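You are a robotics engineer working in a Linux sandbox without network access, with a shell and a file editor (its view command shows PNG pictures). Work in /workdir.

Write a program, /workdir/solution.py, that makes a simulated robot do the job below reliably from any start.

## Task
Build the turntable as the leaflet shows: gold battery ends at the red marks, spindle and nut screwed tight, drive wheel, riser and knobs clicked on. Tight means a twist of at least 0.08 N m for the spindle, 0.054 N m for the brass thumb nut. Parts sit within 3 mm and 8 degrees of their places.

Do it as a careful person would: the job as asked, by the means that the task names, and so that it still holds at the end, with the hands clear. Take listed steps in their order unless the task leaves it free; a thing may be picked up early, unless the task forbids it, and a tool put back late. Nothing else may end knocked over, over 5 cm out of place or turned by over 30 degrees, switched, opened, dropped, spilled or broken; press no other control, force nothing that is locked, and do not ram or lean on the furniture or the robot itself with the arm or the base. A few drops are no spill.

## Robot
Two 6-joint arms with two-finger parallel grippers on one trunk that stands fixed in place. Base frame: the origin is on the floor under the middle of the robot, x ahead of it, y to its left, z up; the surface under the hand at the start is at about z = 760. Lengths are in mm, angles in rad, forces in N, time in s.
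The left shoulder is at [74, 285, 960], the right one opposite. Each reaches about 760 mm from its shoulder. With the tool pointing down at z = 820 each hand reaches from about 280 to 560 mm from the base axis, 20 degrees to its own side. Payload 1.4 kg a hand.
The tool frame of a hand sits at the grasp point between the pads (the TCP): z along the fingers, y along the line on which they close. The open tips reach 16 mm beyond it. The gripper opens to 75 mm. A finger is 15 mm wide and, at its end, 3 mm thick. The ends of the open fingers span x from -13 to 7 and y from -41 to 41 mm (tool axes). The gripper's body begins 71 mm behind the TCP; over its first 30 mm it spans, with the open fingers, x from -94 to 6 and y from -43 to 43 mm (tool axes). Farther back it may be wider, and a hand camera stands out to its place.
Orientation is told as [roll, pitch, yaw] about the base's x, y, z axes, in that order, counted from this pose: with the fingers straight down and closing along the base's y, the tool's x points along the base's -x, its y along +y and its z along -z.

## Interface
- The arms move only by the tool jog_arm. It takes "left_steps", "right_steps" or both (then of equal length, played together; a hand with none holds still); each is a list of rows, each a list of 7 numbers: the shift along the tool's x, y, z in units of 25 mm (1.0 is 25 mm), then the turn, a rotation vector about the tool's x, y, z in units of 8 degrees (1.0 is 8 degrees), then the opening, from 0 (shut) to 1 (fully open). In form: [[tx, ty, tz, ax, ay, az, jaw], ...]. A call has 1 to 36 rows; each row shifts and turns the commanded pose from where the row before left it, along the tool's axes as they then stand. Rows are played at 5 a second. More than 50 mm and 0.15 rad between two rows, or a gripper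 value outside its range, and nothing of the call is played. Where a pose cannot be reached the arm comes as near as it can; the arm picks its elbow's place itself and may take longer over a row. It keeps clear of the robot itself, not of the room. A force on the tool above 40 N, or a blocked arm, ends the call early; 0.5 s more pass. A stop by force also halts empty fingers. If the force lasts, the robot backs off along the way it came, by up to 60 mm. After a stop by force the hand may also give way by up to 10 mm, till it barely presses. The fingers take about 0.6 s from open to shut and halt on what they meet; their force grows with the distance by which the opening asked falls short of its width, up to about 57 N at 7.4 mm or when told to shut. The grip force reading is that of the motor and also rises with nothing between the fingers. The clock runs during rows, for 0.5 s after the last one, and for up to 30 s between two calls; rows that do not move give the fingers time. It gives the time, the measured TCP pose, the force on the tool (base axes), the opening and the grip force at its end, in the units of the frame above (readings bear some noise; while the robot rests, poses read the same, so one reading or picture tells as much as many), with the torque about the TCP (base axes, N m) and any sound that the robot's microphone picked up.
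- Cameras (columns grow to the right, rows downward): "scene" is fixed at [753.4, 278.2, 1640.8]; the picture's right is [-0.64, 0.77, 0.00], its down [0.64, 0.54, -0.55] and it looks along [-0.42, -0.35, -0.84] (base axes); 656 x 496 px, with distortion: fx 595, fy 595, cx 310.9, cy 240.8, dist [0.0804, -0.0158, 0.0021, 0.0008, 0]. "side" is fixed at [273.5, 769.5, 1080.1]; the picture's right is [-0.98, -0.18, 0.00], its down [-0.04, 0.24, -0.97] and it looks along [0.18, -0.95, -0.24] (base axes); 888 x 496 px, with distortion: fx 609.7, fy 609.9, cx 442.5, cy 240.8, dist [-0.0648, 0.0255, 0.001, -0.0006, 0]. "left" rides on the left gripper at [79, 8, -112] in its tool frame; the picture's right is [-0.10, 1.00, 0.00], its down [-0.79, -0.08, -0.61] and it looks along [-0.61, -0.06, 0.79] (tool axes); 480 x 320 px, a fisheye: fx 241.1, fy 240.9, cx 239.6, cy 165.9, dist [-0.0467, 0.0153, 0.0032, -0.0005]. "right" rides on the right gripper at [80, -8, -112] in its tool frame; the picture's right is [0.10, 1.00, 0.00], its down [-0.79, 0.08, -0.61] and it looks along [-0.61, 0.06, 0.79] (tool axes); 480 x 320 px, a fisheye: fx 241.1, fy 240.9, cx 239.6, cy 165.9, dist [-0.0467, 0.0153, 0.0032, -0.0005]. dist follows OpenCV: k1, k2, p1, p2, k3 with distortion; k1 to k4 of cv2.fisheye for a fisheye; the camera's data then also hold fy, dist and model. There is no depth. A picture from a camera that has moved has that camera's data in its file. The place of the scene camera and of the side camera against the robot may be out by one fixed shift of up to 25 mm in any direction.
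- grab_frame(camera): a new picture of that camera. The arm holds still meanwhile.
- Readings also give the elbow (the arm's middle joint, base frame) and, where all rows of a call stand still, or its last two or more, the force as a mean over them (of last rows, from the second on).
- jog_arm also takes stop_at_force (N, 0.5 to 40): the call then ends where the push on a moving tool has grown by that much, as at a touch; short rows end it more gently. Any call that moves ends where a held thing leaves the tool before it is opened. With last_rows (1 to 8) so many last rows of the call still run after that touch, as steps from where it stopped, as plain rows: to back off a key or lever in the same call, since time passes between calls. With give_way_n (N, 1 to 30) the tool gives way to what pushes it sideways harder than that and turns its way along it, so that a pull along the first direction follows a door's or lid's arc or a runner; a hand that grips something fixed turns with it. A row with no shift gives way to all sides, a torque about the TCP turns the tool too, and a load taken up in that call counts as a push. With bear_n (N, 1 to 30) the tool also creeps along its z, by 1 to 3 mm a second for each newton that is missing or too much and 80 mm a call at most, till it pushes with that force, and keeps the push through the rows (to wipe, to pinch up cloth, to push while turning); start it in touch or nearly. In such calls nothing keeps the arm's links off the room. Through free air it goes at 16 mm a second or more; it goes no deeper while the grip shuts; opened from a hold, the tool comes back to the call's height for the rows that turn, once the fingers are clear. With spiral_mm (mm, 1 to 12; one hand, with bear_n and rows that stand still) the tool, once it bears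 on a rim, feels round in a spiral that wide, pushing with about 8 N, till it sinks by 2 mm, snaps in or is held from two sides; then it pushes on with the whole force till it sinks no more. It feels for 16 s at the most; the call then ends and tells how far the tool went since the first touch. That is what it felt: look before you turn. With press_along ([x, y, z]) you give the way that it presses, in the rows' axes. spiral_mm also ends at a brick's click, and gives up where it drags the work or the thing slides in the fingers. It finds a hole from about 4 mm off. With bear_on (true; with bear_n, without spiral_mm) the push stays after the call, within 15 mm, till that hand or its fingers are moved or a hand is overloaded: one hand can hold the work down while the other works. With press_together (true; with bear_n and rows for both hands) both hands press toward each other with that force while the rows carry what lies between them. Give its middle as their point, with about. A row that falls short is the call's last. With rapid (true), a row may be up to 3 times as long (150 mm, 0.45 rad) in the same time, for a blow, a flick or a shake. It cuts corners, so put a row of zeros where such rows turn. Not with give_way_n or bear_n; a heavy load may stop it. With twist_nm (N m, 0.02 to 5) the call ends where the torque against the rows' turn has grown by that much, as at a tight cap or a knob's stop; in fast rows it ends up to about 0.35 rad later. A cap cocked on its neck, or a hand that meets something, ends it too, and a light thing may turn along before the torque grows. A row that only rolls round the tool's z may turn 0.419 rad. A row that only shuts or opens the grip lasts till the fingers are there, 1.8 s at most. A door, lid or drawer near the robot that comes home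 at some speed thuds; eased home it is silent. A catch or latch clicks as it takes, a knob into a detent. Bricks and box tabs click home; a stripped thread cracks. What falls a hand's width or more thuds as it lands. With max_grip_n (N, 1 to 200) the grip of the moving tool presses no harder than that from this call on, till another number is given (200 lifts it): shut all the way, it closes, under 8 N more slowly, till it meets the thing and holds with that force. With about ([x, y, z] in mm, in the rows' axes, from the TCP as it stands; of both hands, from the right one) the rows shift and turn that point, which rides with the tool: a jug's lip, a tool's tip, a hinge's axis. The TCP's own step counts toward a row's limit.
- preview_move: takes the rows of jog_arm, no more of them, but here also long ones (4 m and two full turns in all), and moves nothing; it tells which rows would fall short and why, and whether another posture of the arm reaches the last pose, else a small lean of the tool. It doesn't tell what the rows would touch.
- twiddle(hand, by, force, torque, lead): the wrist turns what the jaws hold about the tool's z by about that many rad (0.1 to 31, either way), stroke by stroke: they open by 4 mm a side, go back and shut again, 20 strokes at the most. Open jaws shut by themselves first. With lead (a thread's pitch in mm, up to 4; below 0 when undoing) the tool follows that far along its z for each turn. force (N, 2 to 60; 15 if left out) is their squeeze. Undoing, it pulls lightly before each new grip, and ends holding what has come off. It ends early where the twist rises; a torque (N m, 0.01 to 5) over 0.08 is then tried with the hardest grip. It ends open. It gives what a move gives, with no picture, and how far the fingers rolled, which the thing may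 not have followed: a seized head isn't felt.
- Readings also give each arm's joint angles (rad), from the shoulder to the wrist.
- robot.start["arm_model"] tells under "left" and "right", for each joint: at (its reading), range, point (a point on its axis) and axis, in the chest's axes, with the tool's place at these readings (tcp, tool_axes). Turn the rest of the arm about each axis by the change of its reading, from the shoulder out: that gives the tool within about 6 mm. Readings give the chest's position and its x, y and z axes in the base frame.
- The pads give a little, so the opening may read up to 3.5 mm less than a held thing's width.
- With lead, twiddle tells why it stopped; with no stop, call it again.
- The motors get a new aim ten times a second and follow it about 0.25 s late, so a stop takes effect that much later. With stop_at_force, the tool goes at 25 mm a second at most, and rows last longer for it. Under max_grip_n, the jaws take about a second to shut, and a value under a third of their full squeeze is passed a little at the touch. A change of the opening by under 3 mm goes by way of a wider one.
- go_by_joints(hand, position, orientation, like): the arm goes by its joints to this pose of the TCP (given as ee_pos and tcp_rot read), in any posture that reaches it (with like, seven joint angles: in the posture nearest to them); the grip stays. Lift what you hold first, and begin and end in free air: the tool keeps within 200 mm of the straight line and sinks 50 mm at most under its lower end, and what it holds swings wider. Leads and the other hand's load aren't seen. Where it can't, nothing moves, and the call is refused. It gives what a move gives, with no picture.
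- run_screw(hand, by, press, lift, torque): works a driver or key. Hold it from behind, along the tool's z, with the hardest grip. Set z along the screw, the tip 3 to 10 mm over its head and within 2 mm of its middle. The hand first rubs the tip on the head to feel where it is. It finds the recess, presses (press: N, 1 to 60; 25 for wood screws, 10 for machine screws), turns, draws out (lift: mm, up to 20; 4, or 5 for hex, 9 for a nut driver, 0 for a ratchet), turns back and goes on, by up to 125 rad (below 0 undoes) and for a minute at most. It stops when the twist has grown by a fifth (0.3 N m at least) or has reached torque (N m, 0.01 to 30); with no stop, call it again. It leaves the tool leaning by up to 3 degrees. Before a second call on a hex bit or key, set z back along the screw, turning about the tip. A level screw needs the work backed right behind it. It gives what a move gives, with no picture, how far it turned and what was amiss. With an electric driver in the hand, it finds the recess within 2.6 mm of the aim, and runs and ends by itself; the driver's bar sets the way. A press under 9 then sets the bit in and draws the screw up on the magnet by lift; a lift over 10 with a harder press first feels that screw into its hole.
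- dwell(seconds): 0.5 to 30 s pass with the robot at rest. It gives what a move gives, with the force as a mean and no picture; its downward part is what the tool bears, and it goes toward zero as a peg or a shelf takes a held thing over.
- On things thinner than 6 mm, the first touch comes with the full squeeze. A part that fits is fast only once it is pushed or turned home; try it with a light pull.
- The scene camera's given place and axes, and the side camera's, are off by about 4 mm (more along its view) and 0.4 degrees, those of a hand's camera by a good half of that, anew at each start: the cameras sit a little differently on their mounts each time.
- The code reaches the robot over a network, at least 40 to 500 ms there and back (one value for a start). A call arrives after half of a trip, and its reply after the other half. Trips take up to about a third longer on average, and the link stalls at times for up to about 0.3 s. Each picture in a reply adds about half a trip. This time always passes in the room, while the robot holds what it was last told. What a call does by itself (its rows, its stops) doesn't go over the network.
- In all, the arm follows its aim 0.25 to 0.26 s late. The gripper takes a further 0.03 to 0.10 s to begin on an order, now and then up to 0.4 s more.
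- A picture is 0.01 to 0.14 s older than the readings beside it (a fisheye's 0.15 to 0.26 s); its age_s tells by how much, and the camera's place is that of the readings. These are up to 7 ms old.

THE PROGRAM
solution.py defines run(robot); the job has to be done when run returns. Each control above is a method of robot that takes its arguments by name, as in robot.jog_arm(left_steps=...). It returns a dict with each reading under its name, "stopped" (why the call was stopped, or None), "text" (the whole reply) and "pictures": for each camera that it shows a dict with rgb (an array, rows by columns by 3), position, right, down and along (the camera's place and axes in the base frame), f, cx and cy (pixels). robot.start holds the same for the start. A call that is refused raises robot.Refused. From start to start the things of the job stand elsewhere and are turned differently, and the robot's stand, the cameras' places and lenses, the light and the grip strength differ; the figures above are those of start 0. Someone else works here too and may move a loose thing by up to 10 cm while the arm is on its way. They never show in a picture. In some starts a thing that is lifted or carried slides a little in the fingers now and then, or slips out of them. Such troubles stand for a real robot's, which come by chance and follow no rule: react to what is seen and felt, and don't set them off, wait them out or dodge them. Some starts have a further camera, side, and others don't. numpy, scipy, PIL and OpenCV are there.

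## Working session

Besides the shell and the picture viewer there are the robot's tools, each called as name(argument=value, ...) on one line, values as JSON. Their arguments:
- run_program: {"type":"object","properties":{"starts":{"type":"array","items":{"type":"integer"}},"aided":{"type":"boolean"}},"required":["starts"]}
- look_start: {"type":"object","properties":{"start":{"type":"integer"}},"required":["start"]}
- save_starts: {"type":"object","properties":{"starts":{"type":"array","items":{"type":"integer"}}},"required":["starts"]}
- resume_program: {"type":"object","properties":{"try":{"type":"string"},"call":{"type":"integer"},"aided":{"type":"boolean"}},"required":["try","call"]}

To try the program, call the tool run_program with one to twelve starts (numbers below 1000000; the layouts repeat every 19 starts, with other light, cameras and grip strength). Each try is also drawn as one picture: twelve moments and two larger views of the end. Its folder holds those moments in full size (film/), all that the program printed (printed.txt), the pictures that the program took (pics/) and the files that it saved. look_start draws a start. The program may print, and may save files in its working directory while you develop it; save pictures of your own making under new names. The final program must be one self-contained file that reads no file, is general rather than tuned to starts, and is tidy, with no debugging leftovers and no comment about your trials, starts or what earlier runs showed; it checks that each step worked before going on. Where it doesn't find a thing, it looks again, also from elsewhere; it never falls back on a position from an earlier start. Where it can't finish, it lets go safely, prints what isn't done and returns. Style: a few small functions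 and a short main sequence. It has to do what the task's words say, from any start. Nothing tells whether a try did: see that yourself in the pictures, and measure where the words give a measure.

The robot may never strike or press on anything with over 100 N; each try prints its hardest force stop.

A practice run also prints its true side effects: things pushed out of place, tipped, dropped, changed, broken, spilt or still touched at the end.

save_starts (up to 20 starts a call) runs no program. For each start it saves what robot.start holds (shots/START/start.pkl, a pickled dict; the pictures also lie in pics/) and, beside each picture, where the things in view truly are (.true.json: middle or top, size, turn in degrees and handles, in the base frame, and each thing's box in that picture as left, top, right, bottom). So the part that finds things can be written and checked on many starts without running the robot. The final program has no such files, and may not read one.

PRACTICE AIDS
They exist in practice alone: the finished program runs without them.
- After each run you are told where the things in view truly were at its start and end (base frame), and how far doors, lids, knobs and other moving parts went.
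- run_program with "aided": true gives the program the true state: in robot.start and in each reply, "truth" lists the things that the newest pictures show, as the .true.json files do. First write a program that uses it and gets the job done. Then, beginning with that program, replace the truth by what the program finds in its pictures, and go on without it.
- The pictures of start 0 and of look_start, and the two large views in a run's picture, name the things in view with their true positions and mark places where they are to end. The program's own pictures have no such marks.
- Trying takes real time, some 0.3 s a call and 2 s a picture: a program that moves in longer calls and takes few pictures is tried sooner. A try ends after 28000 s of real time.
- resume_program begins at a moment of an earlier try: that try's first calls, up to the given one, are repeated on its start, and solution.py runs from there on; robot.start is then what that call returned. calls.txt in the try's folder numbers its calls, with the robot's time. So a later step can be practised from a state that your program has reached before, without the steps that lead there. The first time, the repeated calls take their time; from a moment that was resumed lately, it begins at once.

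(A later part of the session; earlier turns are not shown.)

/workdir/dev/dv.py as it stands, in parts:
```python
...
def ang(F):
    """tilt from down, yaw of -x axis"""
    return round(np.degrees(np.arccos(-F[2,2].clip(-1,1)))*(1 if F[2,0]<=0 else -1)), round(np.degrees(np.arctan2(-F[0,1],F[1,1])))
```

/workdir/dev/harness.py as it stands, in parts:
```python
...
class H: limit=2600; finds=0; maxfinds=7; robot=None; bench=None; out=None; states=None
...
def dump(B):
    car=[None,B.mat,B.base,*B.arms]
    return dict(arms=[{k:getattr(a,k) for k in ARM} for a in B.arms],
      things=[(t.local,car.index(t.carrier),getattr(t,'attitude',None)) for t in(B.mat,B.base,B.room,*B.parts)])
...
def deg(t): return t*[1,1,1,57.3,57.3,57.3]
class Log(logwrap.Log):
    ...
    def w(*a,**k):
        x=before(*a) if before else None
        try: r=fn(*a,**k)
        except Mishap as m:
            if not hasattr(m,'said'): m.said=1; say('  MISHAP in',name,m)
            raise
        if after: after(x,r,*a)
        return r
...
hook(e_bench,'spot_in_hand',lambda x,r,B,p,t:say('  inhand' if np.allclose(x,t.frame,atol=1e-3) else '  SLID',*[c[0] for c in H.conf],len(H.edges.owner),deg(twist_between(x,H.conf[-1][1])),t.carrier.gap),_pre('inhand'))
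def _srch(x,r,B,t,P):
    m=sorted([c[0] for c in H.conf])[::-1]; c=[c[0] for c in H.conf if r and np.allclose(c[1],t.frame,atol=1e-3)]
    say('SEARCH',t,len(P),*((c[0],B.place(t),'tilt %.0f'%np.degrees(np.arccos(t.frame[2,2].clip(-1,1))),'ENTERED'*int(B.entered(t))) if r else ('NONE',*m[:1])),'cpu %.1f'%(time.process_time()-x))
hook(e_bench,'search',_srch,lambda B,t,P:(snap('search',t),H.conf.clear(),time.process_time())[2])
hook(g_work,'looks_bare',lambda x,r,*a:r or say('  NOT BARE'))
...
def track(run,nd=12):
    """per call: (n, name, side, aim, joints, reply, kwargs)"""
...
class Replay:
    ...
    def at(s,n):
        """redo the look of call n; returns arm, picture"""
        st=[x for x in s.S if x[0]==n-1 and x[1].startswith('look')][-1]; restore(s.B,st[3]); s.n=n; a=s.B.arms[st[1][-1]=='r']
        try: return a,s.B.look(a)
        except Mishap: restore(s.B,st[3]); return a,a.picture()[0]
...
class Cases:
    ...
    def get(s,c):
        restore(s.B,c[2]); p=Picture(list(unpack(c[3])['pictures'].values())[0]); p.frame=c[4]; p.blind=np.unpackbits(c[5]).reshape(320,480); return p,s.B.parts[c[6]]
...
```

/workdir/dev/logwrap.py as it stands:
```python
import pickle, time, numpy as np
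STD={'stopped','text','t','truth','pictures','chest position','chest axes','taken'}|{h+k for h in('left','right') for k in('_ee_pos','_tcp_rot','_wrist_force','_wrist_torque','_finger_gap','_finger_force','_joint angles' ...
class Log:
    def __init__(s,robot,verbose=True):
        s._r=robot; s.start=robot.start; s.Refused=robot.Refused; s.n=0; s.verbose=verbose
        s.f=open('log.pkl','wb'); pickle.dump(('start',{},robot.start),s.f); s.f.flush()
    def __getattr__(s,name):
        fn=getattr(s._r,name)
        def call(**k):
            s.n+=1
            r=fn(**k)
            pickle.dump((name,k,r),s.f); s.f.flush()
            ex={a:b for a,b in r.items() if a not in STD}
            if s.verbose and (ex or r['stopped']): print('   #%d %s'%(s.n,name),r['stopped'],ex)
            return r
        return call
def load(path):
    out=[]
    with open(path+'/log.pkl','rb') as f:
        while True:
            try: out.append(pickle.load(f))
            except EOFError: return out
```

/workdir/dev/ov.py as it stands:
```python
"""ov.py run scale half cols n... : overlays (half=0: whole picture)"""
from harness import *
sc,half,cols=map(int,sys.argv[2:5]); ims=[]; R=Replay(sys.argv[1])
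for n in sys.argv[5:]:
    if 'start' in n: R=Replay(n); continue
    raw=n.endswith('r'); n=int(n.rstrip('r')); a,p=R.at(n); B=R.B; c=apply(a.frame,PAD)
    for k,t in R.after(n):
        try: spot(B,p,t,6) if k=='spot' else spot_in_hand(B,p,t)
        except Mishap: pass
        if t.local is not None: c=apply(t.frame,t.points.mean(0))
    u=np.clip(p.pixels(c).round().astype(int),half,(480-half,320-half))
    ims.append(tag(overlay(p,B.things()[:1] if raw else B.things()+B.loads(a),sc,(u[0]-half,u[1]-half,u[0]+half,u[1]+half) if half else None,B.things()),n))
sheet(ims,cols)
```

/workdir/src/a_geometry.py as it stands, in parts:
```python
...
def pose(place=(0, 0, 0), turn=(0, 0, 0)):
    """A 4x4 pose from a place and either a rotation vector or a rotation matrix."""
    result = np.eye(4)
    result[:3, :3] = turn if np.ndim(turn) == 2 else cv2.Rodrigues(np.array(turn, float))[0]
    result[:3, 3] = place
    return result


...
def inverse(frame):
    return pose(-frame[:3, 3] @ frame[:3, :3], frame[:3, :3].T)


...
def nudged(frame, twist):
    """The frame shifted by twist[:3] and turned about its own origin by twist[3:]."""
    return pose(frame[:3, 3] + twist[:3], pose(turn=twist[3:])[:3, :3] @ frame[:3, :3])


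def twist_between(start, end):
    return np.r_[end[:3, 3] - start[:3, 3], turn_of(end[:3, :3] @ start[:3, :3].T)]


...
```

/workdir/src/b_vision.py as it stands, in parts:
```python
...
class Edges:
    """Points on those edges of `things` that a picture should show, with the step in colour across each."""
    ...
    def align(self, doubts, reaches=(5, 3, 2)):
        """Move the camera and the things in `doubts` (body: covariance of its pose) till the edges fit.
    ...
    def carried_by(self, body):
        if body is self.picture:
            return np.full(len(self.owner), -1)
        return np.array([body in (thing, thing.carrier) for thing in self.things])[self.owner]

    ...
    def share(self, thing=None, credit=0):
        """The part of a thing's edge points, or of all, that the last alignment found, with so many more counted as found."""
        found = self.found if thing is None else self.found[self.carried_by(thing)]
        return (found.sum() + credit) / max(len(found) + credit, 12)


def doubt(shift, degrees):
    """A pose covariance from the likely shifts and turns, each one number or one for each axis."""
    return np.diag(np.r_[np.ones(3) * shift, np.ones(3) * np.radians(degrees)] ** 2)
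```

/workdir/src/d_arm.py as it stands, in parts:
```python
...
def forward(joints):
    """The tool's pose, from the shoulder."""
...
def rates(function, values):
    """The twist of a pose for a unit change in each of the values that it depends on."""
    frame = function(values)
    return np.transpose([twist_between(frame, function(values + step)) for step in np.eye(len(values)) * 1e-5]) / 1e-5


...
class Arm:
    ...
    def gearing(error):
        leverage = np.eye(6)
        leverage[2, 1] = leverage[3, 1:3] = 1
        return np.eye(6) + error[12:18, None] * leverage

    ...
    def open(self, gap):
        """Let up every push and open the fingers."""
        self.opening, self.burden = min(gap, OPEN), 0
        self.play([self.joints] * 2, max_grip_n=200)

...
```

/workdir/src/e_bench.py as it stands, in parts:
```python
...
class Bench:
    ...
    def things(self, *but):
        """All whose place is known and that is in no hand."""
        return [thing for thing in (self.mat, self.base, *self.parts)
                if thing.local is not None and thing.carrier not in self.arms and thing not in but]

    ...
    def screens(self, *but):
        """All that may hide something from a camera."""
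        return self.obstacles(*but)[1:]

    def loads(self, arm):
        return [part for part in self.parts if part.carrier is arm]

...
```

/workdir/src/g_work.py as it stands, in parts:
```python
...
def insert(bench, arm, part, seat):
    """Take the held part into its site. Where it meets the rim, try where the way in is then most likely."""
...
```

```bash
cd /workdir; sed -i "s/lambda B,t,P:(snap('search'/lambda B,t,P,*_:(snap('search'/; s/def _srch(x,r,B,t,P):/def _srch(x,r,B,t,P,*_):/" dev/harness.py
cat > dev/n.sh <<'E'
#!/bin/bash
# n.sh run from to [exclude regex]
awk -F'[# ]' -v a=${2:-0} -v b=${3:-99999} '$2>=a && $2<=b' /workdir/runs/*$1/notes.txt | grep -v "${4:-settle}" | cut -c1-${W:-170}
E
chmod +x dev/n.sh; dev/n.sh 017_start19 0 9999 "look\|settle\|inhand\| spot\|shut\|press " | head -70; dev/n.sh 017_start19 | tail -12; echo; dev/n.sh 017_start26 0 9999 "look\|settle\|inhand\| spot\|shut\|press " ;  dev/n.sh 017_start26 | tail -14
```

```text
#34 SEARCH riser 11 1.38 [-116.6,287.8,26.5] tilt 0  cpu 2.9
#34 SEARCH platter 11 1.24 [29.9,209.9,21.8] tilt 0  cpu 1.1
#34 SEARCH wheel 11 1.33 [7.6,-196.8,13.8] tilt 0  cpu 0.9
#34 SEARCH motor 11 0.97 [40.4,-428.6,12.5] tilt 0  cpu 2.9
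#34 SEARCH nut 11 1.40 [-133.1,163.8,6.] tilt 0  cpu 0.8
#34 SEARCH spindle 11 0.94 [-38.9,-262.,39.] tilt 0  cpu 2.9
#34 SEARCH knob 11 1.34 [-37.,-388.6,7.3] tilt 0  cpu 1.9
#34 SEARCH knob 11 1.26 [-72.,-250.2,16.3] tilt 0  cpu 1.6
#34 PLAN roller 0 right (25, 0) base (27, 45) t=52
#51 DIP roller 0 [0.,0.] [-0.4,-0.5,-6.7]
#54 PRESSED [0.7,0.1,0.]
#57 PLAN roller 1 right (10, 0) base (14, -45) t=95
#81 DIP roller 0 [0.,0.] [-1.2,-1.6,-6.]
#85 PRESSED [0.6,1.9,0.2]
#88 PRESSED [0.3,-0.9,0.6]
#91 PLAN roller 2 right (10, 0) base (14, -45) t=132
#110 DIP roller 0 [0.,0.] [-0.1,-1.2,-3.3]
#114 PRESSED [2.2,1.9,0.3]
#117 PRESSED [1.,-0.,0.8]
#120 PLAN roller 3 right (10, 0) base (10, 45) t=165
#139 DIP roller 0 [0.,0.] [-0.4,-0.5,-5.1]
#142 PRESSED [0.6,-0.,0.2]
#145 PLAN battery 4 right (0, 0) mat (0, 90) t=194
#159 PLAN battery 4 left (15, -90) base (15, 0) t=217
#178 DIP battery 0 [0.,0.] [-1.6,-1.6,-4.3]
#182 PRESSED [2.3,-0.4,0.3]
#185 PLAN battery 5 right (10, 0) base (10, 0) t=255
#200 DIP battery 0 [0.,0.] [-1.3,-0.6,-5.2]
#203 PRESSED [1.8,0.6,0.2]
#206 PLAN board 6 right (10, 0) base (10, 0) t=286
#229 DIP board 0 [0.,0.] [-0.5,0.9,-4.3]
#233 PRESSED [1.7,0.8,0.3]
#236 PLAN motor 7 right (25, -30) base (25, 50) t=319
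#267 DIP motor 0 [0.,0.] [-1.,-2.3,-0.6]
#276 DIP motor 1 [0.4,0.9] [-0.7,-1.,1.5]
#288 DIP motor 2 [1.2,1.8] [2.7,3.8,3.8]
#297 DIP motor 3 [0.3,0.5] [2.,3.6,3.4]
#302 DIP motor 4 [-0.3,-0.7] [-1.,0.6,2.5]
#317 DIP motor 5 [0.6,-0.7] [1.7,-1.4,2.5]
#329 DIP motor 6 [0.2,0.3] [1.5,3.1,3.3]
#338 DIP motor 7 [-0.1,-0.9] [0.8,0.9,3.5]
#347 DIP motor 8 [-0.4,-1.8] [-1.7,-1.9,-2.9]
#357 DIP motor 9 [0.5,-1.2] [-1.6,-2.2,-3.1]
#361 PRESSED [3.8,2.4,0.]
#364 PRESSED [3.3,2.2,0.4]
#367 PRESSED [3.2,3.6,0.5]
#367   MISHAP in push_home it does not go home
#369 FIND motor t=448
#374 END t=465 cpu 49
#357 DIP motor 9 [0.5,-1.2] [-1.6,-2.2,-3.1]
#361   press 8.00 [-0.2,-0.8,-0.,0.,-0.3,-0.1]
#361 PRESSED [3.8,2.4,0.]
#364   press 12.00 [-0.3,-0.5,-0.5,-0.1,-0.1,-0.1]
#364 PRESSED [3.3,2.2,0.4]
#367   press 16.00 [-0.1,-0.4,0.8,-0.2,-0.,-0.1]
#367 PRESSED [3.2,3.6,0.5]
#367   MISHAP in push_home it does not go home
#369 FIND motor t=448
#371   look r 0.86 1015 [0.3,-0.4,1.1,1.,-0.1,-0.1] base [-0.5,-0.5,0.]
#374   look l 0.79 1232 [-0.6,-0.7,0.5,0.5,-0.3,0.2] base [-0.6,-0.2,0.1]
#374 END t=465 cpu 49

#34 SEARCH riser 11 0.88 [-176.2,259.3,17.5] tilt 0  cpu 2.2
#34 SEARCH platter 11 1.10 [29.8,208.8,21.8] tilt 0  cpu 1.0
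#34 SEARCH wheel 11 1.28 [9.5,-170.9,13.8] tilt 0  cpu 1.0
#34 SEARCH motor 11 1.16 [-73.2,-296.,21.5] tilt 0  cpu 3.7
#34 SEARCH nut 11 1.43 [-143.4,61.,6.] tilt 0  cpu 1.2
#34 SEARCH spindle 11 0.58 [-29.3,-238.8,39.] tilt 0  cpu 2.7
#34 SEARCH knob 11 1.30 [-175.8,-284.3,7.3] tilt 0  cpu 2.0
#34 SEARCH knob 11 NONE 0.83 cpu 1.9
#34 PLAN roller 0 left (14, 0) base (10, 45) t=66
#55 DIP roller 0 [0.,0.] [-1.7,-0.3,-4.3]
#58 PRESSED [0.1,-0.8,0.7]
#61 PLAN roller 1 left (18, 0) base (15, -45) t=125
#78 DIP roller 0 [0.,0.] [-0.5,-0.2,-5.2]
#82 PRESSED [0.4,0.9,0.1]
#85 PLAN roller 2 right (11, 0) base (21, -45) t=161
#107 DIP roller 0 [0.,0.] [0.4,0.2,-2.1]
#110 PRESSED [1.1,-0.8,0.4]
#113 PLAN roller 3 right (20, 0) base (20, 45) t=206
#144 DIP roller 0 [0.,0.] [-0.2,-0.7,-2.5]
#148 PRESSED [0.6,0.,1.]
#151 PLAN battery 4 left (0, 0) mat (0, -135) t=258
#168 PLAN battery 4 left (0, 45) base (0, 0) t=296
#186 DIP battery 0 [0.,0.] [-1.4,0.2,-5.7]
#189 PRESSED [1.3,-0.5,0.3]
#192 PLAN battery 5 left (5, 0) base (5, 0) t=334
#217 DIP battery 0 [0.,0.] [-1.1,0.2,-6.1]
#220 PRESSED [1.2,0.3,0.4]
#223 PLAN board 6 right (30, 0) base (30, 0) t=379
#252 DIP board 0 [0.,0.] [2.1,1.7,1.]
#262 DIP board 1 [-0.9,-0.7] [-0.8,1.,-4.7]
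#265 PRESSED [2.2,1.4,0.3]
#268 PLAN motor 7 left (15, -60) base (15, 0) t=443
#280   SLID 0.84 1.04 116 [-0.7,-0.,-0.7,-0.1,3.9,-0.] 22.80
#294 DIP motor 0 [0.,0.] [-0.2,-0.4,-3.1]
#306 DIP motor 1 [1.1,0.4] [0.1,0.6,-3.7]
#310 PRESSED [0.9,2.,0.5]
#313 PRESSED [1.7,2.3,0.5]
#316 PRESSED [0.3,2.4,0.4]
#319 PLAN wheel 8 left (10, -40) base (10, -20) t=523
#339 DIP wheel 0 [0.,0.] [-0.4,0.4,-0.1]
#347 DIP wheel 1 [1.2,-0.7] [0.7,-0.4,-4.9]
#348   ! heard: snap
#350 PRESSED [1.1,-0.1,0.1]
#353 PLAN spindle 9 left (-5, -150) base (-5, -110) t=571
#364   MISHAP in grasp the fingers missed it
#366 FIND spindle t=595
#371 END t=610 cpu 53
#348   ! heard: snap
#350   press 15.00 [-0.1,0.6,-0.5,0.1,0.2,0.1]
#350 PRESSED [1.1,-0.1,0.1]
#353   look l 0.79 1498 [-0.3,-0.2,-0.1,0.,0.1,-0.] base [-0.6,1.,0.2]
#353   spot wheel 1.21 1.21 160 [-0.2,-0.2,-0.]
#353 PLAN spindle 9 left (-5, -150) base (-5, -110) t=571
#355   look l 0.74 781 [-3.9,-0.,-5.6,1.5,-0.5,-0.3] base [-1.,0.3,0.3]
#355   spot spindle 0.57 0.53 144 [0.2,-0.6,0.]
#364   shut 0.00 44.10 [-0.8,-1.5,1.3,-0.1,-0.6,-0.4]
#364   MISHAP in grasp the fingers missed it
#366 FIND spindle t=595
#369   look r 0.83 1270 [-1.5,1.6,1.3,0.1,-0.3,0.1] base [-0.6,-0.1,-0.1]
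#371   look r 0.79 806 [-0.,-1.,1.2,-0.4,-0.4,0.] base [-0.5,-0.3,0.]
#371 END t=610 cpu 53
```

```bash
cd /workdir; dev/n.sh 017_start19 236 270 xx; dev/n.sh 017_start26 268 318 xx; dev/n.sh 017_start35 34 50; python dev/ov.py 017_start19 1 0 3 238 251 017_start26 270 355 369 371
```

```text
#236   look r 0.82 1618 [0.4,-0.3,-0.7,-0.1,-0.1,-0.1] base [0.5,0.1,-0.]
#236   spot board 1.23 1.23 136 [0.3,-0.2,-0.2]
#236 PLAN motor 7 right (25, -30) base (25, 50) t=319
#238   look r 0.72 388 [0.,4.3,-0.5,0.7,-0.3,0.1] base [0.5,0.1,-0.]
#238   spot motor 0.76 0.76 181 [-0.2,0.9,-0.]
#246   settle 7 [-2.7,0.6,-3.4]
#247   shut 22.60 21.60 [1.4,-0.4,-0.1,-0.1,-0.4,-0.1]
#248   look r 0.74 383 [1.9,-0.5,-0.2,0.1,-0.3,-0.] base [0.5,0.1,-0.]
#248   spot motor 0.82 0.80 124 [1.5,-1.1,0.]
#251   look r 0.83 1472 [1.5,-6.4,0.7,-1.4,-0.2,-0.3] base [-0.3,0.2,-0.3]
#251   inhand 0.76 0.83 121 [-0.4,-0.4,-0.8,-2.4,2.1,-0.1] 22.60
#259   settle 7 [-1.1,-0.7,0.6]
#260   look r 0.84 1451 [-0.3,0.6,0.7,0.1,-0.2,0.1] base [-0.5,0.1,-0.3]
#260   inhand 0.64 0.66 119 [1.,1.2,0.6,6.3,-5.4,0.] 22.60
#266   settle 6 [2.1,1.3,8.3]
#267 DIP motor 0 [0.,0.] [-1.,-2.3,-0.6]
#270   settle 1 [-0.,-0.6,1.]
#268   look r 0.79 1503 [2.2,-1.4,-0.,-0.1,0.,-0.3] base [0.6,0.2,-0.1]
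#268   spot board 1.12 1.12 146 [-0.6,0.1,-0.6]
#268 PLAN motor 7 left (15, -60) base (15, 0) t=443
#271   look l 0.70 529 [-4.1,0.5,-5.8,0.9,0.2,-1.] base [0.6,0.2,-0.1]
#271   spot motor 1.07 1.07 177 [0.9,-0.4,-0.]
#275   settle 3 [0.1,-0.9,0.8]
#276   shut 22.90 22.30 [-3.,3.2,-3.3,0.8,0.2,0.1]
#277   look l 0.64 571 [2.1,-0.7,-0.6,-0.,-0.2,0.6] base [0.6,0.2,-0.1]
#277   spot motor 1.05 1.06 116 [0.7,-1.3,0.]
#280   look l 0.80 1321 [3.2,0.1,5.3,-0.8,-0.3,-0.] base [-0.2,0.3,0.1]
#280   SLID 0.84 1.04 116 [-0.7,-0.,-0.7,-0.1,3.9,-0.] 22.80
#285   settle 4 [-1.8,-0.7,-1.3]
#286   look l 0.78 1454 [-0.7,-0.6,0.1,-0.1,-0.3,-0.1] base [-0.4,0.4,0.1]
#286   inhand 0.71 0.73 116 [0.1,0.,0.1,0.,-0.6,0.] 22.80
#293   settle 7 [1.7,-0.8,5.7]
#294 DIP motor 0 [0.,0.] [-0.2,-0.4,-3.1]
#297   settle 0 [-0.7,0.2,-0.4]
#298   look l 0.79 1423 [0.,0.6,-0.1,0.,-0.,0.1] base [-0.4,0.4,0.1]
#298   inhand 0.82 0.73 116 [0.1,0.,0.1,0.,-0.8,-0.] 22.80
#305   settle 7 [1.3,-0.4,3.9]
#306 DIP motor 1 [1.1,0.4] [0.1,0.6,-3.7]
#310   press 8.00 [-0.4,-0.4,-0.1,0.,0.1,-0.]
#310 PRESSED [0.9,2.,0.5]
#313   press 12.00 [0.,0.6,-0.1,-0.,-0.1,-0.1]
#313 PRESSED [1.7,2.3,0.5]
#316   press 16.00 [-0.7,-0.9,0.1,0.2,0.1,-0.1]
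#316 PRESSED [0.3,2.4,0.4]
#34   look r 0.94 314 [1.,0.8,-2.5,0.5,0.5,-0.1] base [0.5,0.3,-0.4]
#34 SEARCH riser 11 1.05 [-86.,363.9,22.9] tilt 14  cpu 2.3
#34 SEARCH platter 11 1.13 [29.1,209.8,21.8] tilt 0  cpu 1.2
#34 SEARCH wheel 11 1.30 [21.5,-189.9,13.8] tilt 0  cpu 1.1
#34 SEARCH motor 11 0.96 [-165.6,-324.2,12.5] tilt 0  cpu 3.4
#34 SEARCH nut 11 0.83 [-171.3,181.6,6.] tilt 0  cpu 0.8
#34 SEARCH spindle 11 0.94 [-25.2,-272.7,39.] tilt 0  cpu 2.7
#34 SEARCH knob 11 1.34 [-168.3,-210.5,7.3] tilt 0  cpu 1.8
#34 SEARCH knob 11 1.15 [-143.2,-346.3,9.] tilt 93  cpu 1.4
#36   look r 0.92 248 [1.1,-2.3,2.1,-0.1,-0.2,-0.2] base [0.5,0.3,-0.4]
#36 VIEW 1 0.70 29.21 (0, -100)
#38   look r 0.94 224 [0.3,0.5,0.8,0.3,0.1,-0.2] base [0.5,0.3,-0.4]
#38 VIEW 1 1.50 11.71 (0, -100)
#40   look r 0.64 548 [-6.6,2.7,-1.,-1.,-1.4,-0.8] base [-0.2,0.4,-0.6]
#40 VIEW -1 0.70 6.57 (20, 30)
#42   look r 0.73 430 [5.6,0.3,-0.,0.1,-0.1,0.7] base [-0.6,0.4,-0.4]
#42 VIEW -1 1.50 1.78 (10, 30)
#42 END t=94 cpu 21
#238   look r 0.72 388 [0.,4.3,-0.5,0.7,-0.3,0.1] base [0.5,0.1,-0.]
#238   spot motor 0.76 0.76 181 [-0.2,0.9,-0.]
#251   look r 0.83 1472 [1.5,-6.4,0.7,-1.4,-0.2,-0.3] base [-0.3,0.2,-0.3]
#251   inhand 0.76 0.83 121 [-0.4,-0.4,-0.8,-2.4,2.1,-0.1] 22.60Traceback (most recent call last):
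  File "/workdir/dev/ov.py", line 6, in <module>
    raw=n.endswith('r'); n=int(n.rstrip('r')); a,p=R.at(n); B=R.B; c=apply(a.frame,PAD)
                                                   ~~~~^^^
  File "/workdir/dev/harness.py", line 125, in at
    st=[x for x in s.S if x[0]==n-1 and x[1].startswith('look')][-1]; restore(s.B,st[3]); s.n=n; a=s.B.arms[st[1][-1]=='r']
       ~~~~~~~~~~~~~~~~~~~~~~~~~~~~~~~~~~~~~~~~~~~~~~~~~~~~~~~~~^^^^
IndexError: list index out of range
```

```bash
cd /workdir; python - <<'E'
import sys; sys.path.insert(0,'dev')
from harness import *
T=track('017_start19')
for i in list(range(239,248))+list(range(252,289)):
    n,name,s,aim,q,r,k=T[i]
    print(n,name[:4],'%.2f'%r.get('t',0),'daim',np.degrees(aim-T[i-1][3]),'dq',np.degrees(q-T[i-1][4]),'aim-q',np.degrees(aim-q))
print(np.degrees(T[246][4]),np.degrees(q))
E
python dev/ov.py 017_start19 1 0 3 238 251 017_start26 271 355 369 371 >/dev/null
```

```text
239 jog_ 327.20 daim [-0.16  3.48  1.28 -4.65 -0.64  0.41] dq [-0.32  3.51  1.57 -4.35 -0.23  0.58] aim-q [ 0.06  0.89  0.51 -0.9  -0.11  0.03]
240 go_b 328.00 daim [-0.    0.17 -0.   -0.03  0.    0.  ] dq [ 0.18  0.52 -0.08 -0.24 -0.1  -0.08] aim-q [-0.12  0.55  0.59 -0.69 -0.01  0.11]
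241 go_b 328.80 daim [ 0.    0.   -0.   -0.05 -0.91 -0.  ] dq [-0.06 -0.07  0.43 -0.41 -0.57  0.06] aim-q [-0.06  0.62  0.16 -0.32 -0.35  0.05]
242 go_b 329.60 daim [ 0.   -1.67 -0.   -0.57  0.    0.  ] dq [ 0.04 -0.12 -0.04 -0.44 -0.2  -0.07] aim-q [-0.1  -0.93  0.2  -0.45 -0.15  0.12]
243 go_b 330.40 daim [ 0.   -0.28  0.   -0.   -0.    0.  ] dq [-0.04 -0.07  0.02 -0.16  0.14  0.16] aim-q [-0.06 -1.14  0.18 -0.29 -0.29 -0.04]
244 go_b 331.20 daim [-0.   -0.31 -0.    0.87  1.05 -0.  ] dq [-0.07 -0.61  0.08  0.03  0.64 -0.08] aim-q [ 0.01 -0.85  0.1   0.54  0.12  0.05]
245 go_b 332.10 daim [-0.    2.08 -0.    0.   -0.   -0.  ] dq [ 0.03  0.27 -0.07  0.46 -0.05  0.  ] aim-q [-0.02  0.97  0.17  0.08  0.17  0.05]
246 go_b 332.90 daim [-0.    0.34  0.   -0.71  0.    0.  ] dq [-0.02  0.7   0.02 -0.03  0.04  0.05] aim-q [-0.    0.61  0.15 -0.6   0.14  0.  ]
247 jog_ 334.50 daim [0. 0. 0. 0. 0. 0.] dq [-0.    0.02  0.13 -0.55 -0.02 -0.06] aim-q [ 0.    0.59  0.02 -0.05  0.16  0.06]
252 jog_ 343.00 daim [ 0.33  0.37  2.54 -4.03  1.4  -1.18] dq [ 0.05  1.01  1.27 -2.7   1.23 -0.43] aim-q [ 0.1  -0.04  1.73 -1.65  0.49 -0.32]
253 go_b 343.80 daim [ 0.   -0.88  0.   -0.   -0.    0.  ] dq [-0.02 -0.27  1.25 -0.91  0.01 -0.18] aim-q [ 0.12 -0.65  0.48 -0.74  0.48 -0.14]
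254 go_b 344.60 daim [-0.   -0.62 -0.    0.    0.46 -0.  ] dq [ 0.05 -0.01  0.04 -0.12  0.11  0.14] aim-q [ 0.06 -1.26  0.44 -0.62  0.83 -0.29]
255 go_b 345.40 daim [ 0.   -0.33  0.    0.   -0.    0.  ] dq [ 0.06 -0.4   0.65 -0.59 -0.11 -0.2 ] aim-q [ 0.   -1.19 -0.21 -0.03  0.94 -0.08]
256 go_b 346.20 daim [-0.   -0.33  0.   -0.    0.    0.  ] dq [-0.11 -0.03 -0.15  0.2   0.07  0.16] aim-q [ 0.12 -1.49 -0.06 -0.23  0.87 -0.24]
257 go_b 347.00 daim [ 0.   -0.22  0.    0.   -0.   -0.  ] dq [ 0.09  0.08 -0.16  0.18 -0.07 -0.06] aim-q [ 0.03 -1.78  0.1  -0.41  0.94 -0.18]
258 go_b 347.80 daim [ 0.   -0.24 -0.    0.    0.    0.  ] dq [-0.07 -0.44  0.26 -0.17  0.25  0.01] aim-q [ 0.1  -1.58 -0.16 -0.25  0.68 -0.19]
259 go_b 348.60 daim [ 0.   -0.12  0.   -0.59  0.    0.  ] dq [ 0.06 -0.26 -0.02 -0.14  0.   -0.06] aim-q [ 0.04 -1.44 -0.13 -0.7   0.68 -0.13]
260 grab 0.00 daim [0. 0. 0. 0. 0. 0.] dq [-0.02 -0.15  0.24 -0.16 -0.06 -0.03] aim-q [ 0.06 -1.29 -0.37 -0.54  0.74 -0.1 ]
261 go_b 349.90 daim [ 0.    0.    0.    0.07 -1.32 -0.  ] dq [-0.05 -0.05 -0.12 -0.12 -0.14 -0.02] aim-q [ 0.11 -1.25 -0.24 -0.35 -0.44 -0.08]
262 go_b 350.70 daim [-0.    0.   -0.   -0.11  1.05  0.  ] dq [-0.11  0.1  -0.15 -0.09  0.31 -0.08] aim-q [ 0.21 -1.34 -0.09 -0.37  0.3  -0.  ]
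263 go_b 351.50 daim [ 0.   -0.    0.   -0.    0.43 -0.  ] dq [ 0.11 -0.09  0.01  0.    0.38  0.1 ] aim-q [ 0.11 -1.26 -0.1  -0.37  0.35 -0.1 ]
264 go_b 352.30 daim [ 0.    0.   -0.    0.84 -1.17  0.  ] dq [-0.04 -0.02  0.1   0.23 -0.6  -0.02] aim-q [ 0.15 -1.23 -0.2   0.23 -0.22 -0.08]
265 go_b 353.10 daim [ 0.   -0.    0.   -0.8   0.93  0.  ] dq [ 0.07 -0.08  0.08 -0.16  0.48  0.01] aim-q [ 0.07 -1.15 -0.28 -0.41  0.22 -0.09]
266 go_b 353.90 daim [ 0.   -0.    0.   -0.07 -1.1   0.  ] dq [ 0.01  0.06 -0.22  0.1  -0.59  0.09] aim-q [ 0.06 -1.21 -0.07 -0.58 -0.29 -0.18]
267 jog_ 355.50 daim [-0.11  3.39  0.86 -0.33  0.34  0.22] dq [-0.1   0.63  1.1  -0.61 -0.08 -0.06] aim-q [ 0.05  1.55 -0.3  -0.3   0.13  0.1 ]
268 jog_ 356.50 daim [-0.09 -2.79 -0.59  1.44 -0.17 -0.12] dq [-0.16  0.06 -0.85  0.88 -0.09  0.  ] aim-q [ 0.12 -1.3  -0.05  0.26  0.06 -0.03]
269 jog_ 357.40 daim [ 0.54  2.29 -1.41  0.47  0.57  0.71] dq [ 0.24  0.17 -1.41  1.06  0.25  0.47] aim-q [ 0.42  0.82 -0.05 -0.33  0.38  0.21]
270 go_b 358.20 daim [-0.    0.21  0.   -0.    0.   -0.  ] dq [ 0.1   0.28 -0.17  0.02  0.03  0.03] aim-q [ 0.32  0.74  0.12 -0.35  0.35  0.18]
271 grab 0.00 daim [0. 0. 0. 0. 0. 0.] dq [ 0.01 -0.09  0.15 -0.09 -0.07 -0.07] aim-q [ 0.32  0.83 -0.03 -0.25  0.42  0.25]
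272 go_b 359.40 daim [ 0.    0.   -0.   -0.37  0.15 -0.  ] dq [-0.01  0.23 -0.19  0.14  0.14  0.09] aim-q [ 0.32  0.61  0.16 -0.77  0.43  0.16]
273 go_b 360.20 daim [-0.  -0.   0.  -0.1  0.   0. ] dq [ 0.   -0.01 -0.01  0.02  0.    0.  ] aim-q [ 0.32  0.61  0.17 -0.89  0.43  0.16]
274 go_b 361.00 daim [ 0.    0.    0.   -0.13 -0.   -0.  ] dq [-0.    0.03 -0.09  0.04 -0.05 -0.1 ] aim-q [ 0.33  0.58  0.26 -1.06  0.47  0.26]
275 go_b 361.80 daim [-0.    0.   -0.   -0.06 -0.01 -0.  ] dq [ 0.    0.01  0.01 -0.02  0.    0.  ] aim-q [ 0.33  0.57  0.25 -1.1   0.46  0.26]
276 jog_ 363.40 daim [-0.47  0.88  0.54  0.22 -0.53 -0.31] dq [-0.16  0.14  0.14  0.1  -0.15 -0.01] aim-q [ 0.01  1.32  0.65 -0.98  0.08 -0.04]
277 jog_ 364.20 daim [-0.02 -2.37 -1.39  1.79 -0.11  0.05] dq [ 0.   -0.18 -0.35  0.95 -0.01  0.05] aim-q [-0.01 -0.87 -0.4  -0.13 -0.01 -0.04]
278 jog_ 365.10 daim [-0.13 -0.4   1.93 -2.19  0.52 -0.53] dq [-0.12 -0.3   0.95 -1.45  0.11 -0.36] aim-q [-0.02 -0.97  0.58 -0.87  0.39 -0.21]
279 go_b 365.90 daim [-0.    0.07 -0.    0.12  0.   -0.  ] dq [ 0.05 -0.08  0.25 -0.19 -0.08  0.06] aim-q [-0.07 -0.82  0.34 -0.56  0.47 -0.27]
280 go_b 366.60 daim [-0.   -0.43  0.   -0.37  0.    0.  ] dq [ 0.13 -0.32  0.5  -0.53  0.04 -0.06] aim-q [-0.2  -0.93 -0.16 -0.4   0.44 -0.2 ]
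281 go_b 367.40 daim [ 0.   -0.26 -0.    0.    0.    0.  ] dq [-0.18 -0.09  0.15 -0.23  0.02  0.03] aim-q [-0.02 -1.09 -0.31 -0.17  0.41 -0.24]
282 go_b 368.20 daim [ 0.   -0.36 -0.    0.    0.   -0.  ] dq [ 0.08 -0.2  -0.19 -0.15  0.02  0.  ] aim-q [-0.1  -1.25 -0.12 -0.02  0.39 -0.24]
283 grab 0.00 daim [0. 0. 0. 0. 0. 0.] dq [ 0.   -0.14  0.18 -0.04 -0.11 -0.05] aim-q [-0.1  -1.11 -0.3   0.02  0.5  -0.19]
284 go_b 369.60 daim [ 0.   -0.    0.   -0.84  0.18  0.  ] dq [ 0.03  0.07 -0.2  -0.02  0.2  -0.  ] aim-q [-0.13 -1.18 -0.1  -0.8   0.48 -0.19]
285 go_b 370.40 daim [ 0.   -0.    0.   -0.12 -0.   -0.  ] dq [-0.07  0.01  0.02  0.01  0.12  0.02] aim-q [-0.06 -1.19 -0.12 -0.92  0.36 -0.21]
286 go_b 371.20 daim [-0.    0.    0.   -0.16  0.19  0.  ] dq [-0.03 -0.1   0.04 -0.89  0.1   0.08] aim-q [-0.03 -1.1  -0.16 -0.2   0.45 -0.29]
287 go_b 372.00 daim [ 0.   -0.    0.    0.95  0.31 -0.  ] dq [-0.02 -0.23  0.42  0.08  0.29 -0.05] aim-q [-0.01 -0.86 -0.58  0.67  0.47 -0.25]
288 jog_ 373.60 daim [ 0.02  3.03  1.4  -1.64 -0.54  0.29] dq [ 0.08  0.89 -0.25 -0.12 -0.1  -0.04] aim-q [-0.07  1.28  1.07 -0.85  0.04  0.09]
[-15.61  36.84  13.52 -75.49  -7.01 -12.36] [ 32.08  56.73 -29.37 -54.34   7.87  16.34]
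```

View /workdir/v/a.png

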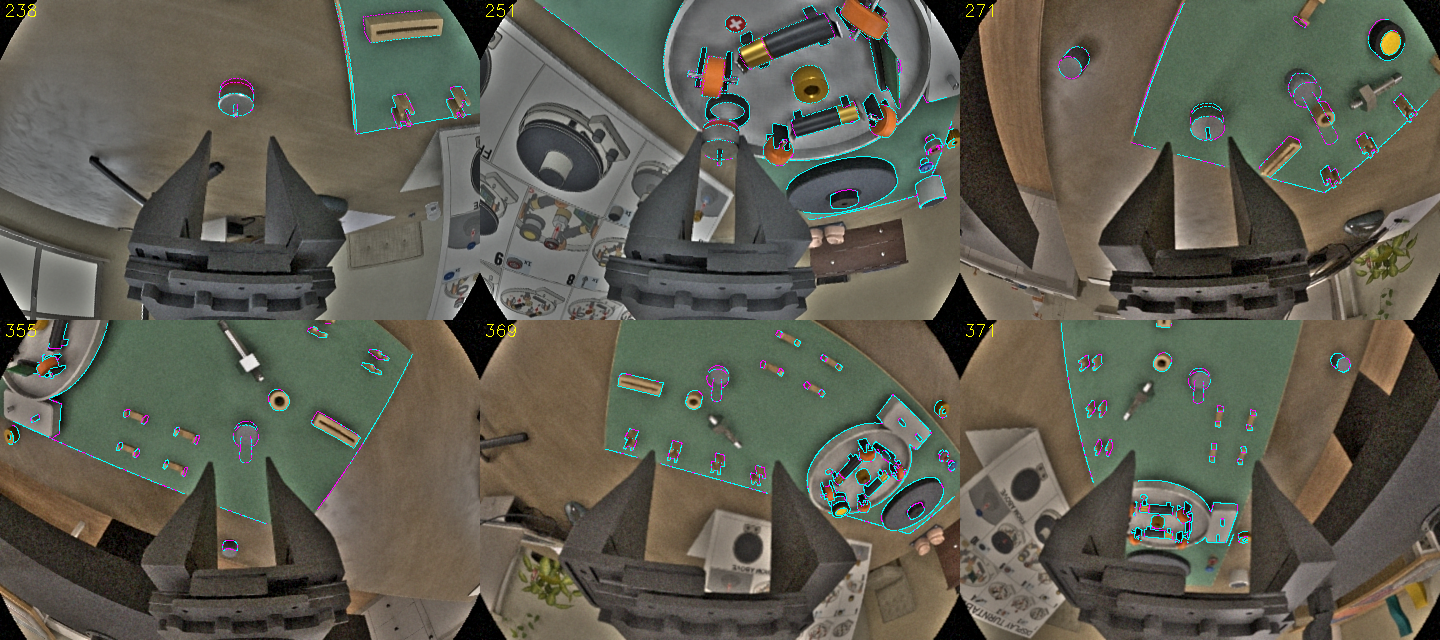

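```bash
cd /workdir; cat > dev/t57.py <<'E'
"""vision-only camera poses for all looks of runs -> /tmp/obs_*.pkl"""
from harness import *
for run in sys.argv[1:]:
    R=Replay(run); H.out=open(os.devnull,'w'); O=[]
    for x in R.S:
        if not x[1].startswith('look') or x[0]+1>=len(R.L): continue
        a,p=R.at(x[0]+1); B=R.B; kit=[B.mat,B.base,*(t for t in B.things() if t.carrier)]
        for re in((4,3),(3,2)):
            e=Edges(p,kit,[*B.loads(a),*B.screens(*kit)]); C=e.align({p:doubt(15,4),B.base:SLIDING/4},re)[p]
        O.append(dict(n=x[0]+1,side=a.side,q=a.joints.copy(),aim=a.aim.copy(),cam=p.frame,C=C,mount=a.mount,err=a.error.copy(),sh=a.shoulder,ne=e.found.sum(),share=e.share(),nb=e.found[e.carried_by(B.base)].sum() if len(e.found) else 0,M=B.mat.frame,load=[t.name for t in B.loads(a)]))
    pickle.dump(O,open('/tmp/obs_%s.pkl'%run,'wb')); print(run,len(O))
E
python dev/t57.py 017_start19 017_start35 & python dev/t57.py 017_start26; wait
cat > dev/t58.py <<'E'
from harness import *
from scipy.optimize import least_squares
def fit(O,extra=False):
    mount=O[-1]['mount']; sh=O[0]['sh']
    def cam(e,q,play=0):
        E=np.r_[e[:6],np.zeros(6)+play,e[6:15]]
        F=pose(sh+E[18:])@forward(Arm.gearing(E)@q+E[:6]+E[6:12])
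        return F@(nudged(mount,e[15:21]) if extra else mount)
    sd=np.r_[np.sqrt(np.diag(Arm.FIRST_DOUBT))[np.r_[0:6,12:21]],[2,2,2,.02,.02,.02]]
    e0=np.r_[O[-1]['err'][np.r_[0:6,12:21]],np.zeros(6)]
    W=[]
    for o in O:
        J=rates(lambda p:cam(e0,o['q'],p),np.zeros(6)); W.append(np.linalg.cholesky(np.linalg.inv(4*o['C']+J@np.diag(Arm.PLAY**2)@J.T)).T)
    f=lambda e:np.concatenate([w@twist_between(cam(e,o['q']),o['cam']) for o,w in zip(O,W)]+[e/sd])
    r=least_squares(f,e0,x_scale=sd,loss='soft_l1',f_scale=2)
    return r.x,[(o,twist_between(cam(r.x,o['q'])@inverse(mount),o['cam']@inverse(mount)),np.linalg.norm(x)) for o,x in zip(O,r.fun[:6*len(O)].reshape(-1,6))]
if __name__=='__main__':
  for run in sys.argv[1:]:
    for side in('left','right'):
        O=[o for o in pickle.load(open('/tmp/obs_%s.pkl'%run,'rb')) if o['side']==side]
        if len(O)<10: continue
        for ex in(True,False):
            e,res=fit(O,ex); print(run,side,ex,'chi %.2f'%np.mean([r[2] for r in res]),np.degrees(e[:6]),e[6:12].round(3)*100,e[12:15].round(0),deg(e[15:]))
        for o,t,c in res:
            T=inverse(o['M'])@o['cam']@inverse(o['mount']); d=(o['cam']@inverse(o['mount'])-o['cam'])[:3,3]; J=np.c_[np.eye(3),np.cross(np.eye(3),d).T]
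            if c>4 or o['ne']<450: print('  ',o['n'],T[:3,3].round(0),ang(T),o['ne'],'%.1f'%c,deg(t).round(1),np.sqrt(np.diag(J@o['C']@J.T)).round(1))
E
python dev/t58.py 017_start19 017_start26
```

```text
017_start26 67
017_start19 66
017_start35 17
017_start19 left True chi 2.67 [-0.87 -0.2   0.56 -0.53  3.62 -3.11] [-0.2  0.7  0.  -0.   1.8  0.1] [-5. -6. -1.] [ 0.88  0.24 -2.76 -0.05  0.49  0.11]
017_start19 left False chi 2.92 [-0.88 -0.13  0.83 -0.72  3.39 -3.31] [-0.4  0.5  0.  -1.6  1.8  0.2] [-5. -6.  2.] [0. 0. 0. 0. 0. 0.]
   17 [ 11. 230. 118.] (-20, 89) 188 2.7 [-0.1 -2.2  3.2  0.1 -0.5 -0.6] [0.7 1.8 1.7]
   19 [-115.  290.  129.] (-9, 76) 194 4.1 [ 1.3 -2.1  0.4 -0.4 -0.4  0.7] [0.4 0.4 0.8]
   21 [ -6. 372. 126.] (-10, 104) 71 3.1 [ 0.8 -2.   1.3 -0.9 -0.6 -0. ] [ 7.1 15.   0.6]
   23 [-116.  448.  115.] (-12, 120) 66 5.3 [ 2.4  1.5 -9.6 -3.3 -0.5  0.5] [ 5.8  5.  12.4]
   162 [-86. -86.  55.] (13, -90) 789 4.4 [-0.8  0.3 -2.6  0.8 -0.3  0.2] [0.2 0.3 0.1]
   167 [-94. -87.  26.] (15, -90) 734 5.7 [ 0.3  2.1 -3.9  0.9 -0.4  0.1] [0.2 0.3 0.1]
017_start19 right True chi 2.25 [ 0.12  0.03  0.35  0.71  0.22 -0.68] [-0.4  0.1 -0.2 -0.6 -0.5 -0.3] [-1. -5. -2.] [-0.34  0.21 -2.57  0.01  0.28 -0.08]
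017_start19 right False chi 2.41 [ 0.18  0.38  0.03  0.84  0.27 -0.62] [-0.5 -0.1 -0.2 -1.4 -1.5 -0.3] [-2. -5.  1.] [0. 0. 0. 0. 0. 0.]
   30 [-113. -292.  128.] (-10, -75) 424 3.1 [ 0.4  0.2  1.7  0.6 -0.1 -0.1] [0.2 0.3 0.5]
   32 [  -2. -373.  125.] (-10, -105) 209 2.1 [ 0.8  0.2 -0.3  0.5  0.4 -0.3] [0.3 0.7 0.6]
   34 [-103. -458.  119.] (-15, -105) 214 5.6 [ 2.  -8.2 -7.4  5.6  0.5 -0.3] [5.9 2.6 6.3]
   238 [  40. -423.   56.] (26, -30) 278 4.0 [ 1.   2.9 -1.2  0.5 -0.5 -0.1] [0.3 0.2 0.5]
   248 [  40. -426.   19.] (25, -30) 290 5.6 [ 4.3  2.9 -3.4  1.1 -1.  -0.2] [0.4 0.1 0.5]
017_start26 left True chi 3.00 [ 0.19 -0.66  0.56  0.33  1.18 -1.3 ] [-0.   1.  -0.4 -1.8 -1.8 -0.1] [-9. -6. -2.] [ 0.03  0.25 -0.6   0.1  -0.17 -0.08]
017_start26 left False chi 3.10 [ 0.24 -0.31  0.68 -0.11  1.12 -1.29] [-0.2  0.7 -0.5 -1.7 -1.7 -0.1] [-10.  -6.   0.] [0. 0. 0. 0. 0. 0.]
   19 [-101.  186.  115.] (-11, -59) 193 9.3 [ 0.8 -6.1 -9.9  1.8 -1.2  0.6] [0.4 0.4 0.8]
   21 [ 25. 284. 139.] (-8, -75) 116 4.9 [ 4.1 -0.  13.   0.3 -2.3 -0.4] [2.4 5.5 5.4]
   23 [-61. 358. 132.] (-11, -59) 180 3.4 [ 6.6 -5.1  5.5  1.7  1.7 -0.6] [5.6 2.5 4.7]
   25 [-156. -111.  137.] (2, -121) 396 3.5 [ 0.4  2.4 -0.9  0.2  0.7 -0.1] [0.3 0.3 0.7]
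   165 [-92. -90.  58.] (1, -136) 697 4.0 [-0.3  2.9 -1.2  0.7  0.1 -0.3] [0.1 0.2 0.1]
   194 [ -77. -192.   51.] (5, -1) 1230 6.9 [-1.9  1.8 -4.5  0.8 -0.1 -0.2] [0.  0.1 0.1]
   204 [ -73. -193.   30.] (5, 0) 1219 5.7 [ 0.   0.8 -3.   0.7 -0.3 -0.1] [0.  0.1 0.1]
   271 [ -80. -295.   57.] (14, -61) 353 4.2 [-1.6  1.3 -3.6  0.7 -0.  -0.3] [0.1 0.3 0.3]
   277 [ -74. -293.   31.] (14, -59) 370 5.6 [ 0.4  0.9 -3.9  0.8 -0.1  0.3] [0.  0.1 0.2]
   355 [ -36. -239.   89.] (-6, -151) 577 5.5 [-2.   0.8 -4.   0.9 -0.2  0.1] [0.2 0.2 0.1]
017_start26 right True chi 2.16 [-0.48  0.54  0.06 -1.67  1.41  0.36] [-0.1  0.5 -0.2  0.3  0.4 -0.1] [-16.  -4.   3.] [ 0.04  0.2  -1.3  -0.1   0.12 -0.17]
017_start26 right False chi 2.28 [-0.45  0.54  0.07 -1.76  1.51  0.48] [-0.1  0.5 -0.2 -0.3  0.2 -0.1] [-16.  -4.   4.] [0. 0. 0. 0. 0. 0.]
   32 [  11. -375.  123.] (-11, -90) 213 2.0 [ 1.5 -0.2  0.1  0.7  0.1 -0.1] [0.3 0.8 0.7]
   34 [ -72. -458.  120.] (-13, -75) 370 5.3 [ 3.7 -4.3 -7.   3.4  0.6 -0.1] [0.5 0.8 1.3]
   115 [  78. -307.   62.] (19, 0) 482 5.3 [ 0.6  1.1 -0.1  0.5  0.8  0.3] [0.1 0.1 0.1]
   236 [   3. -312.   39.] (30, 0) 414 2.1 [-0.7  0.7 -0.2  0.  -0.2 -0.1] [0.2 0.1 0.1]
```

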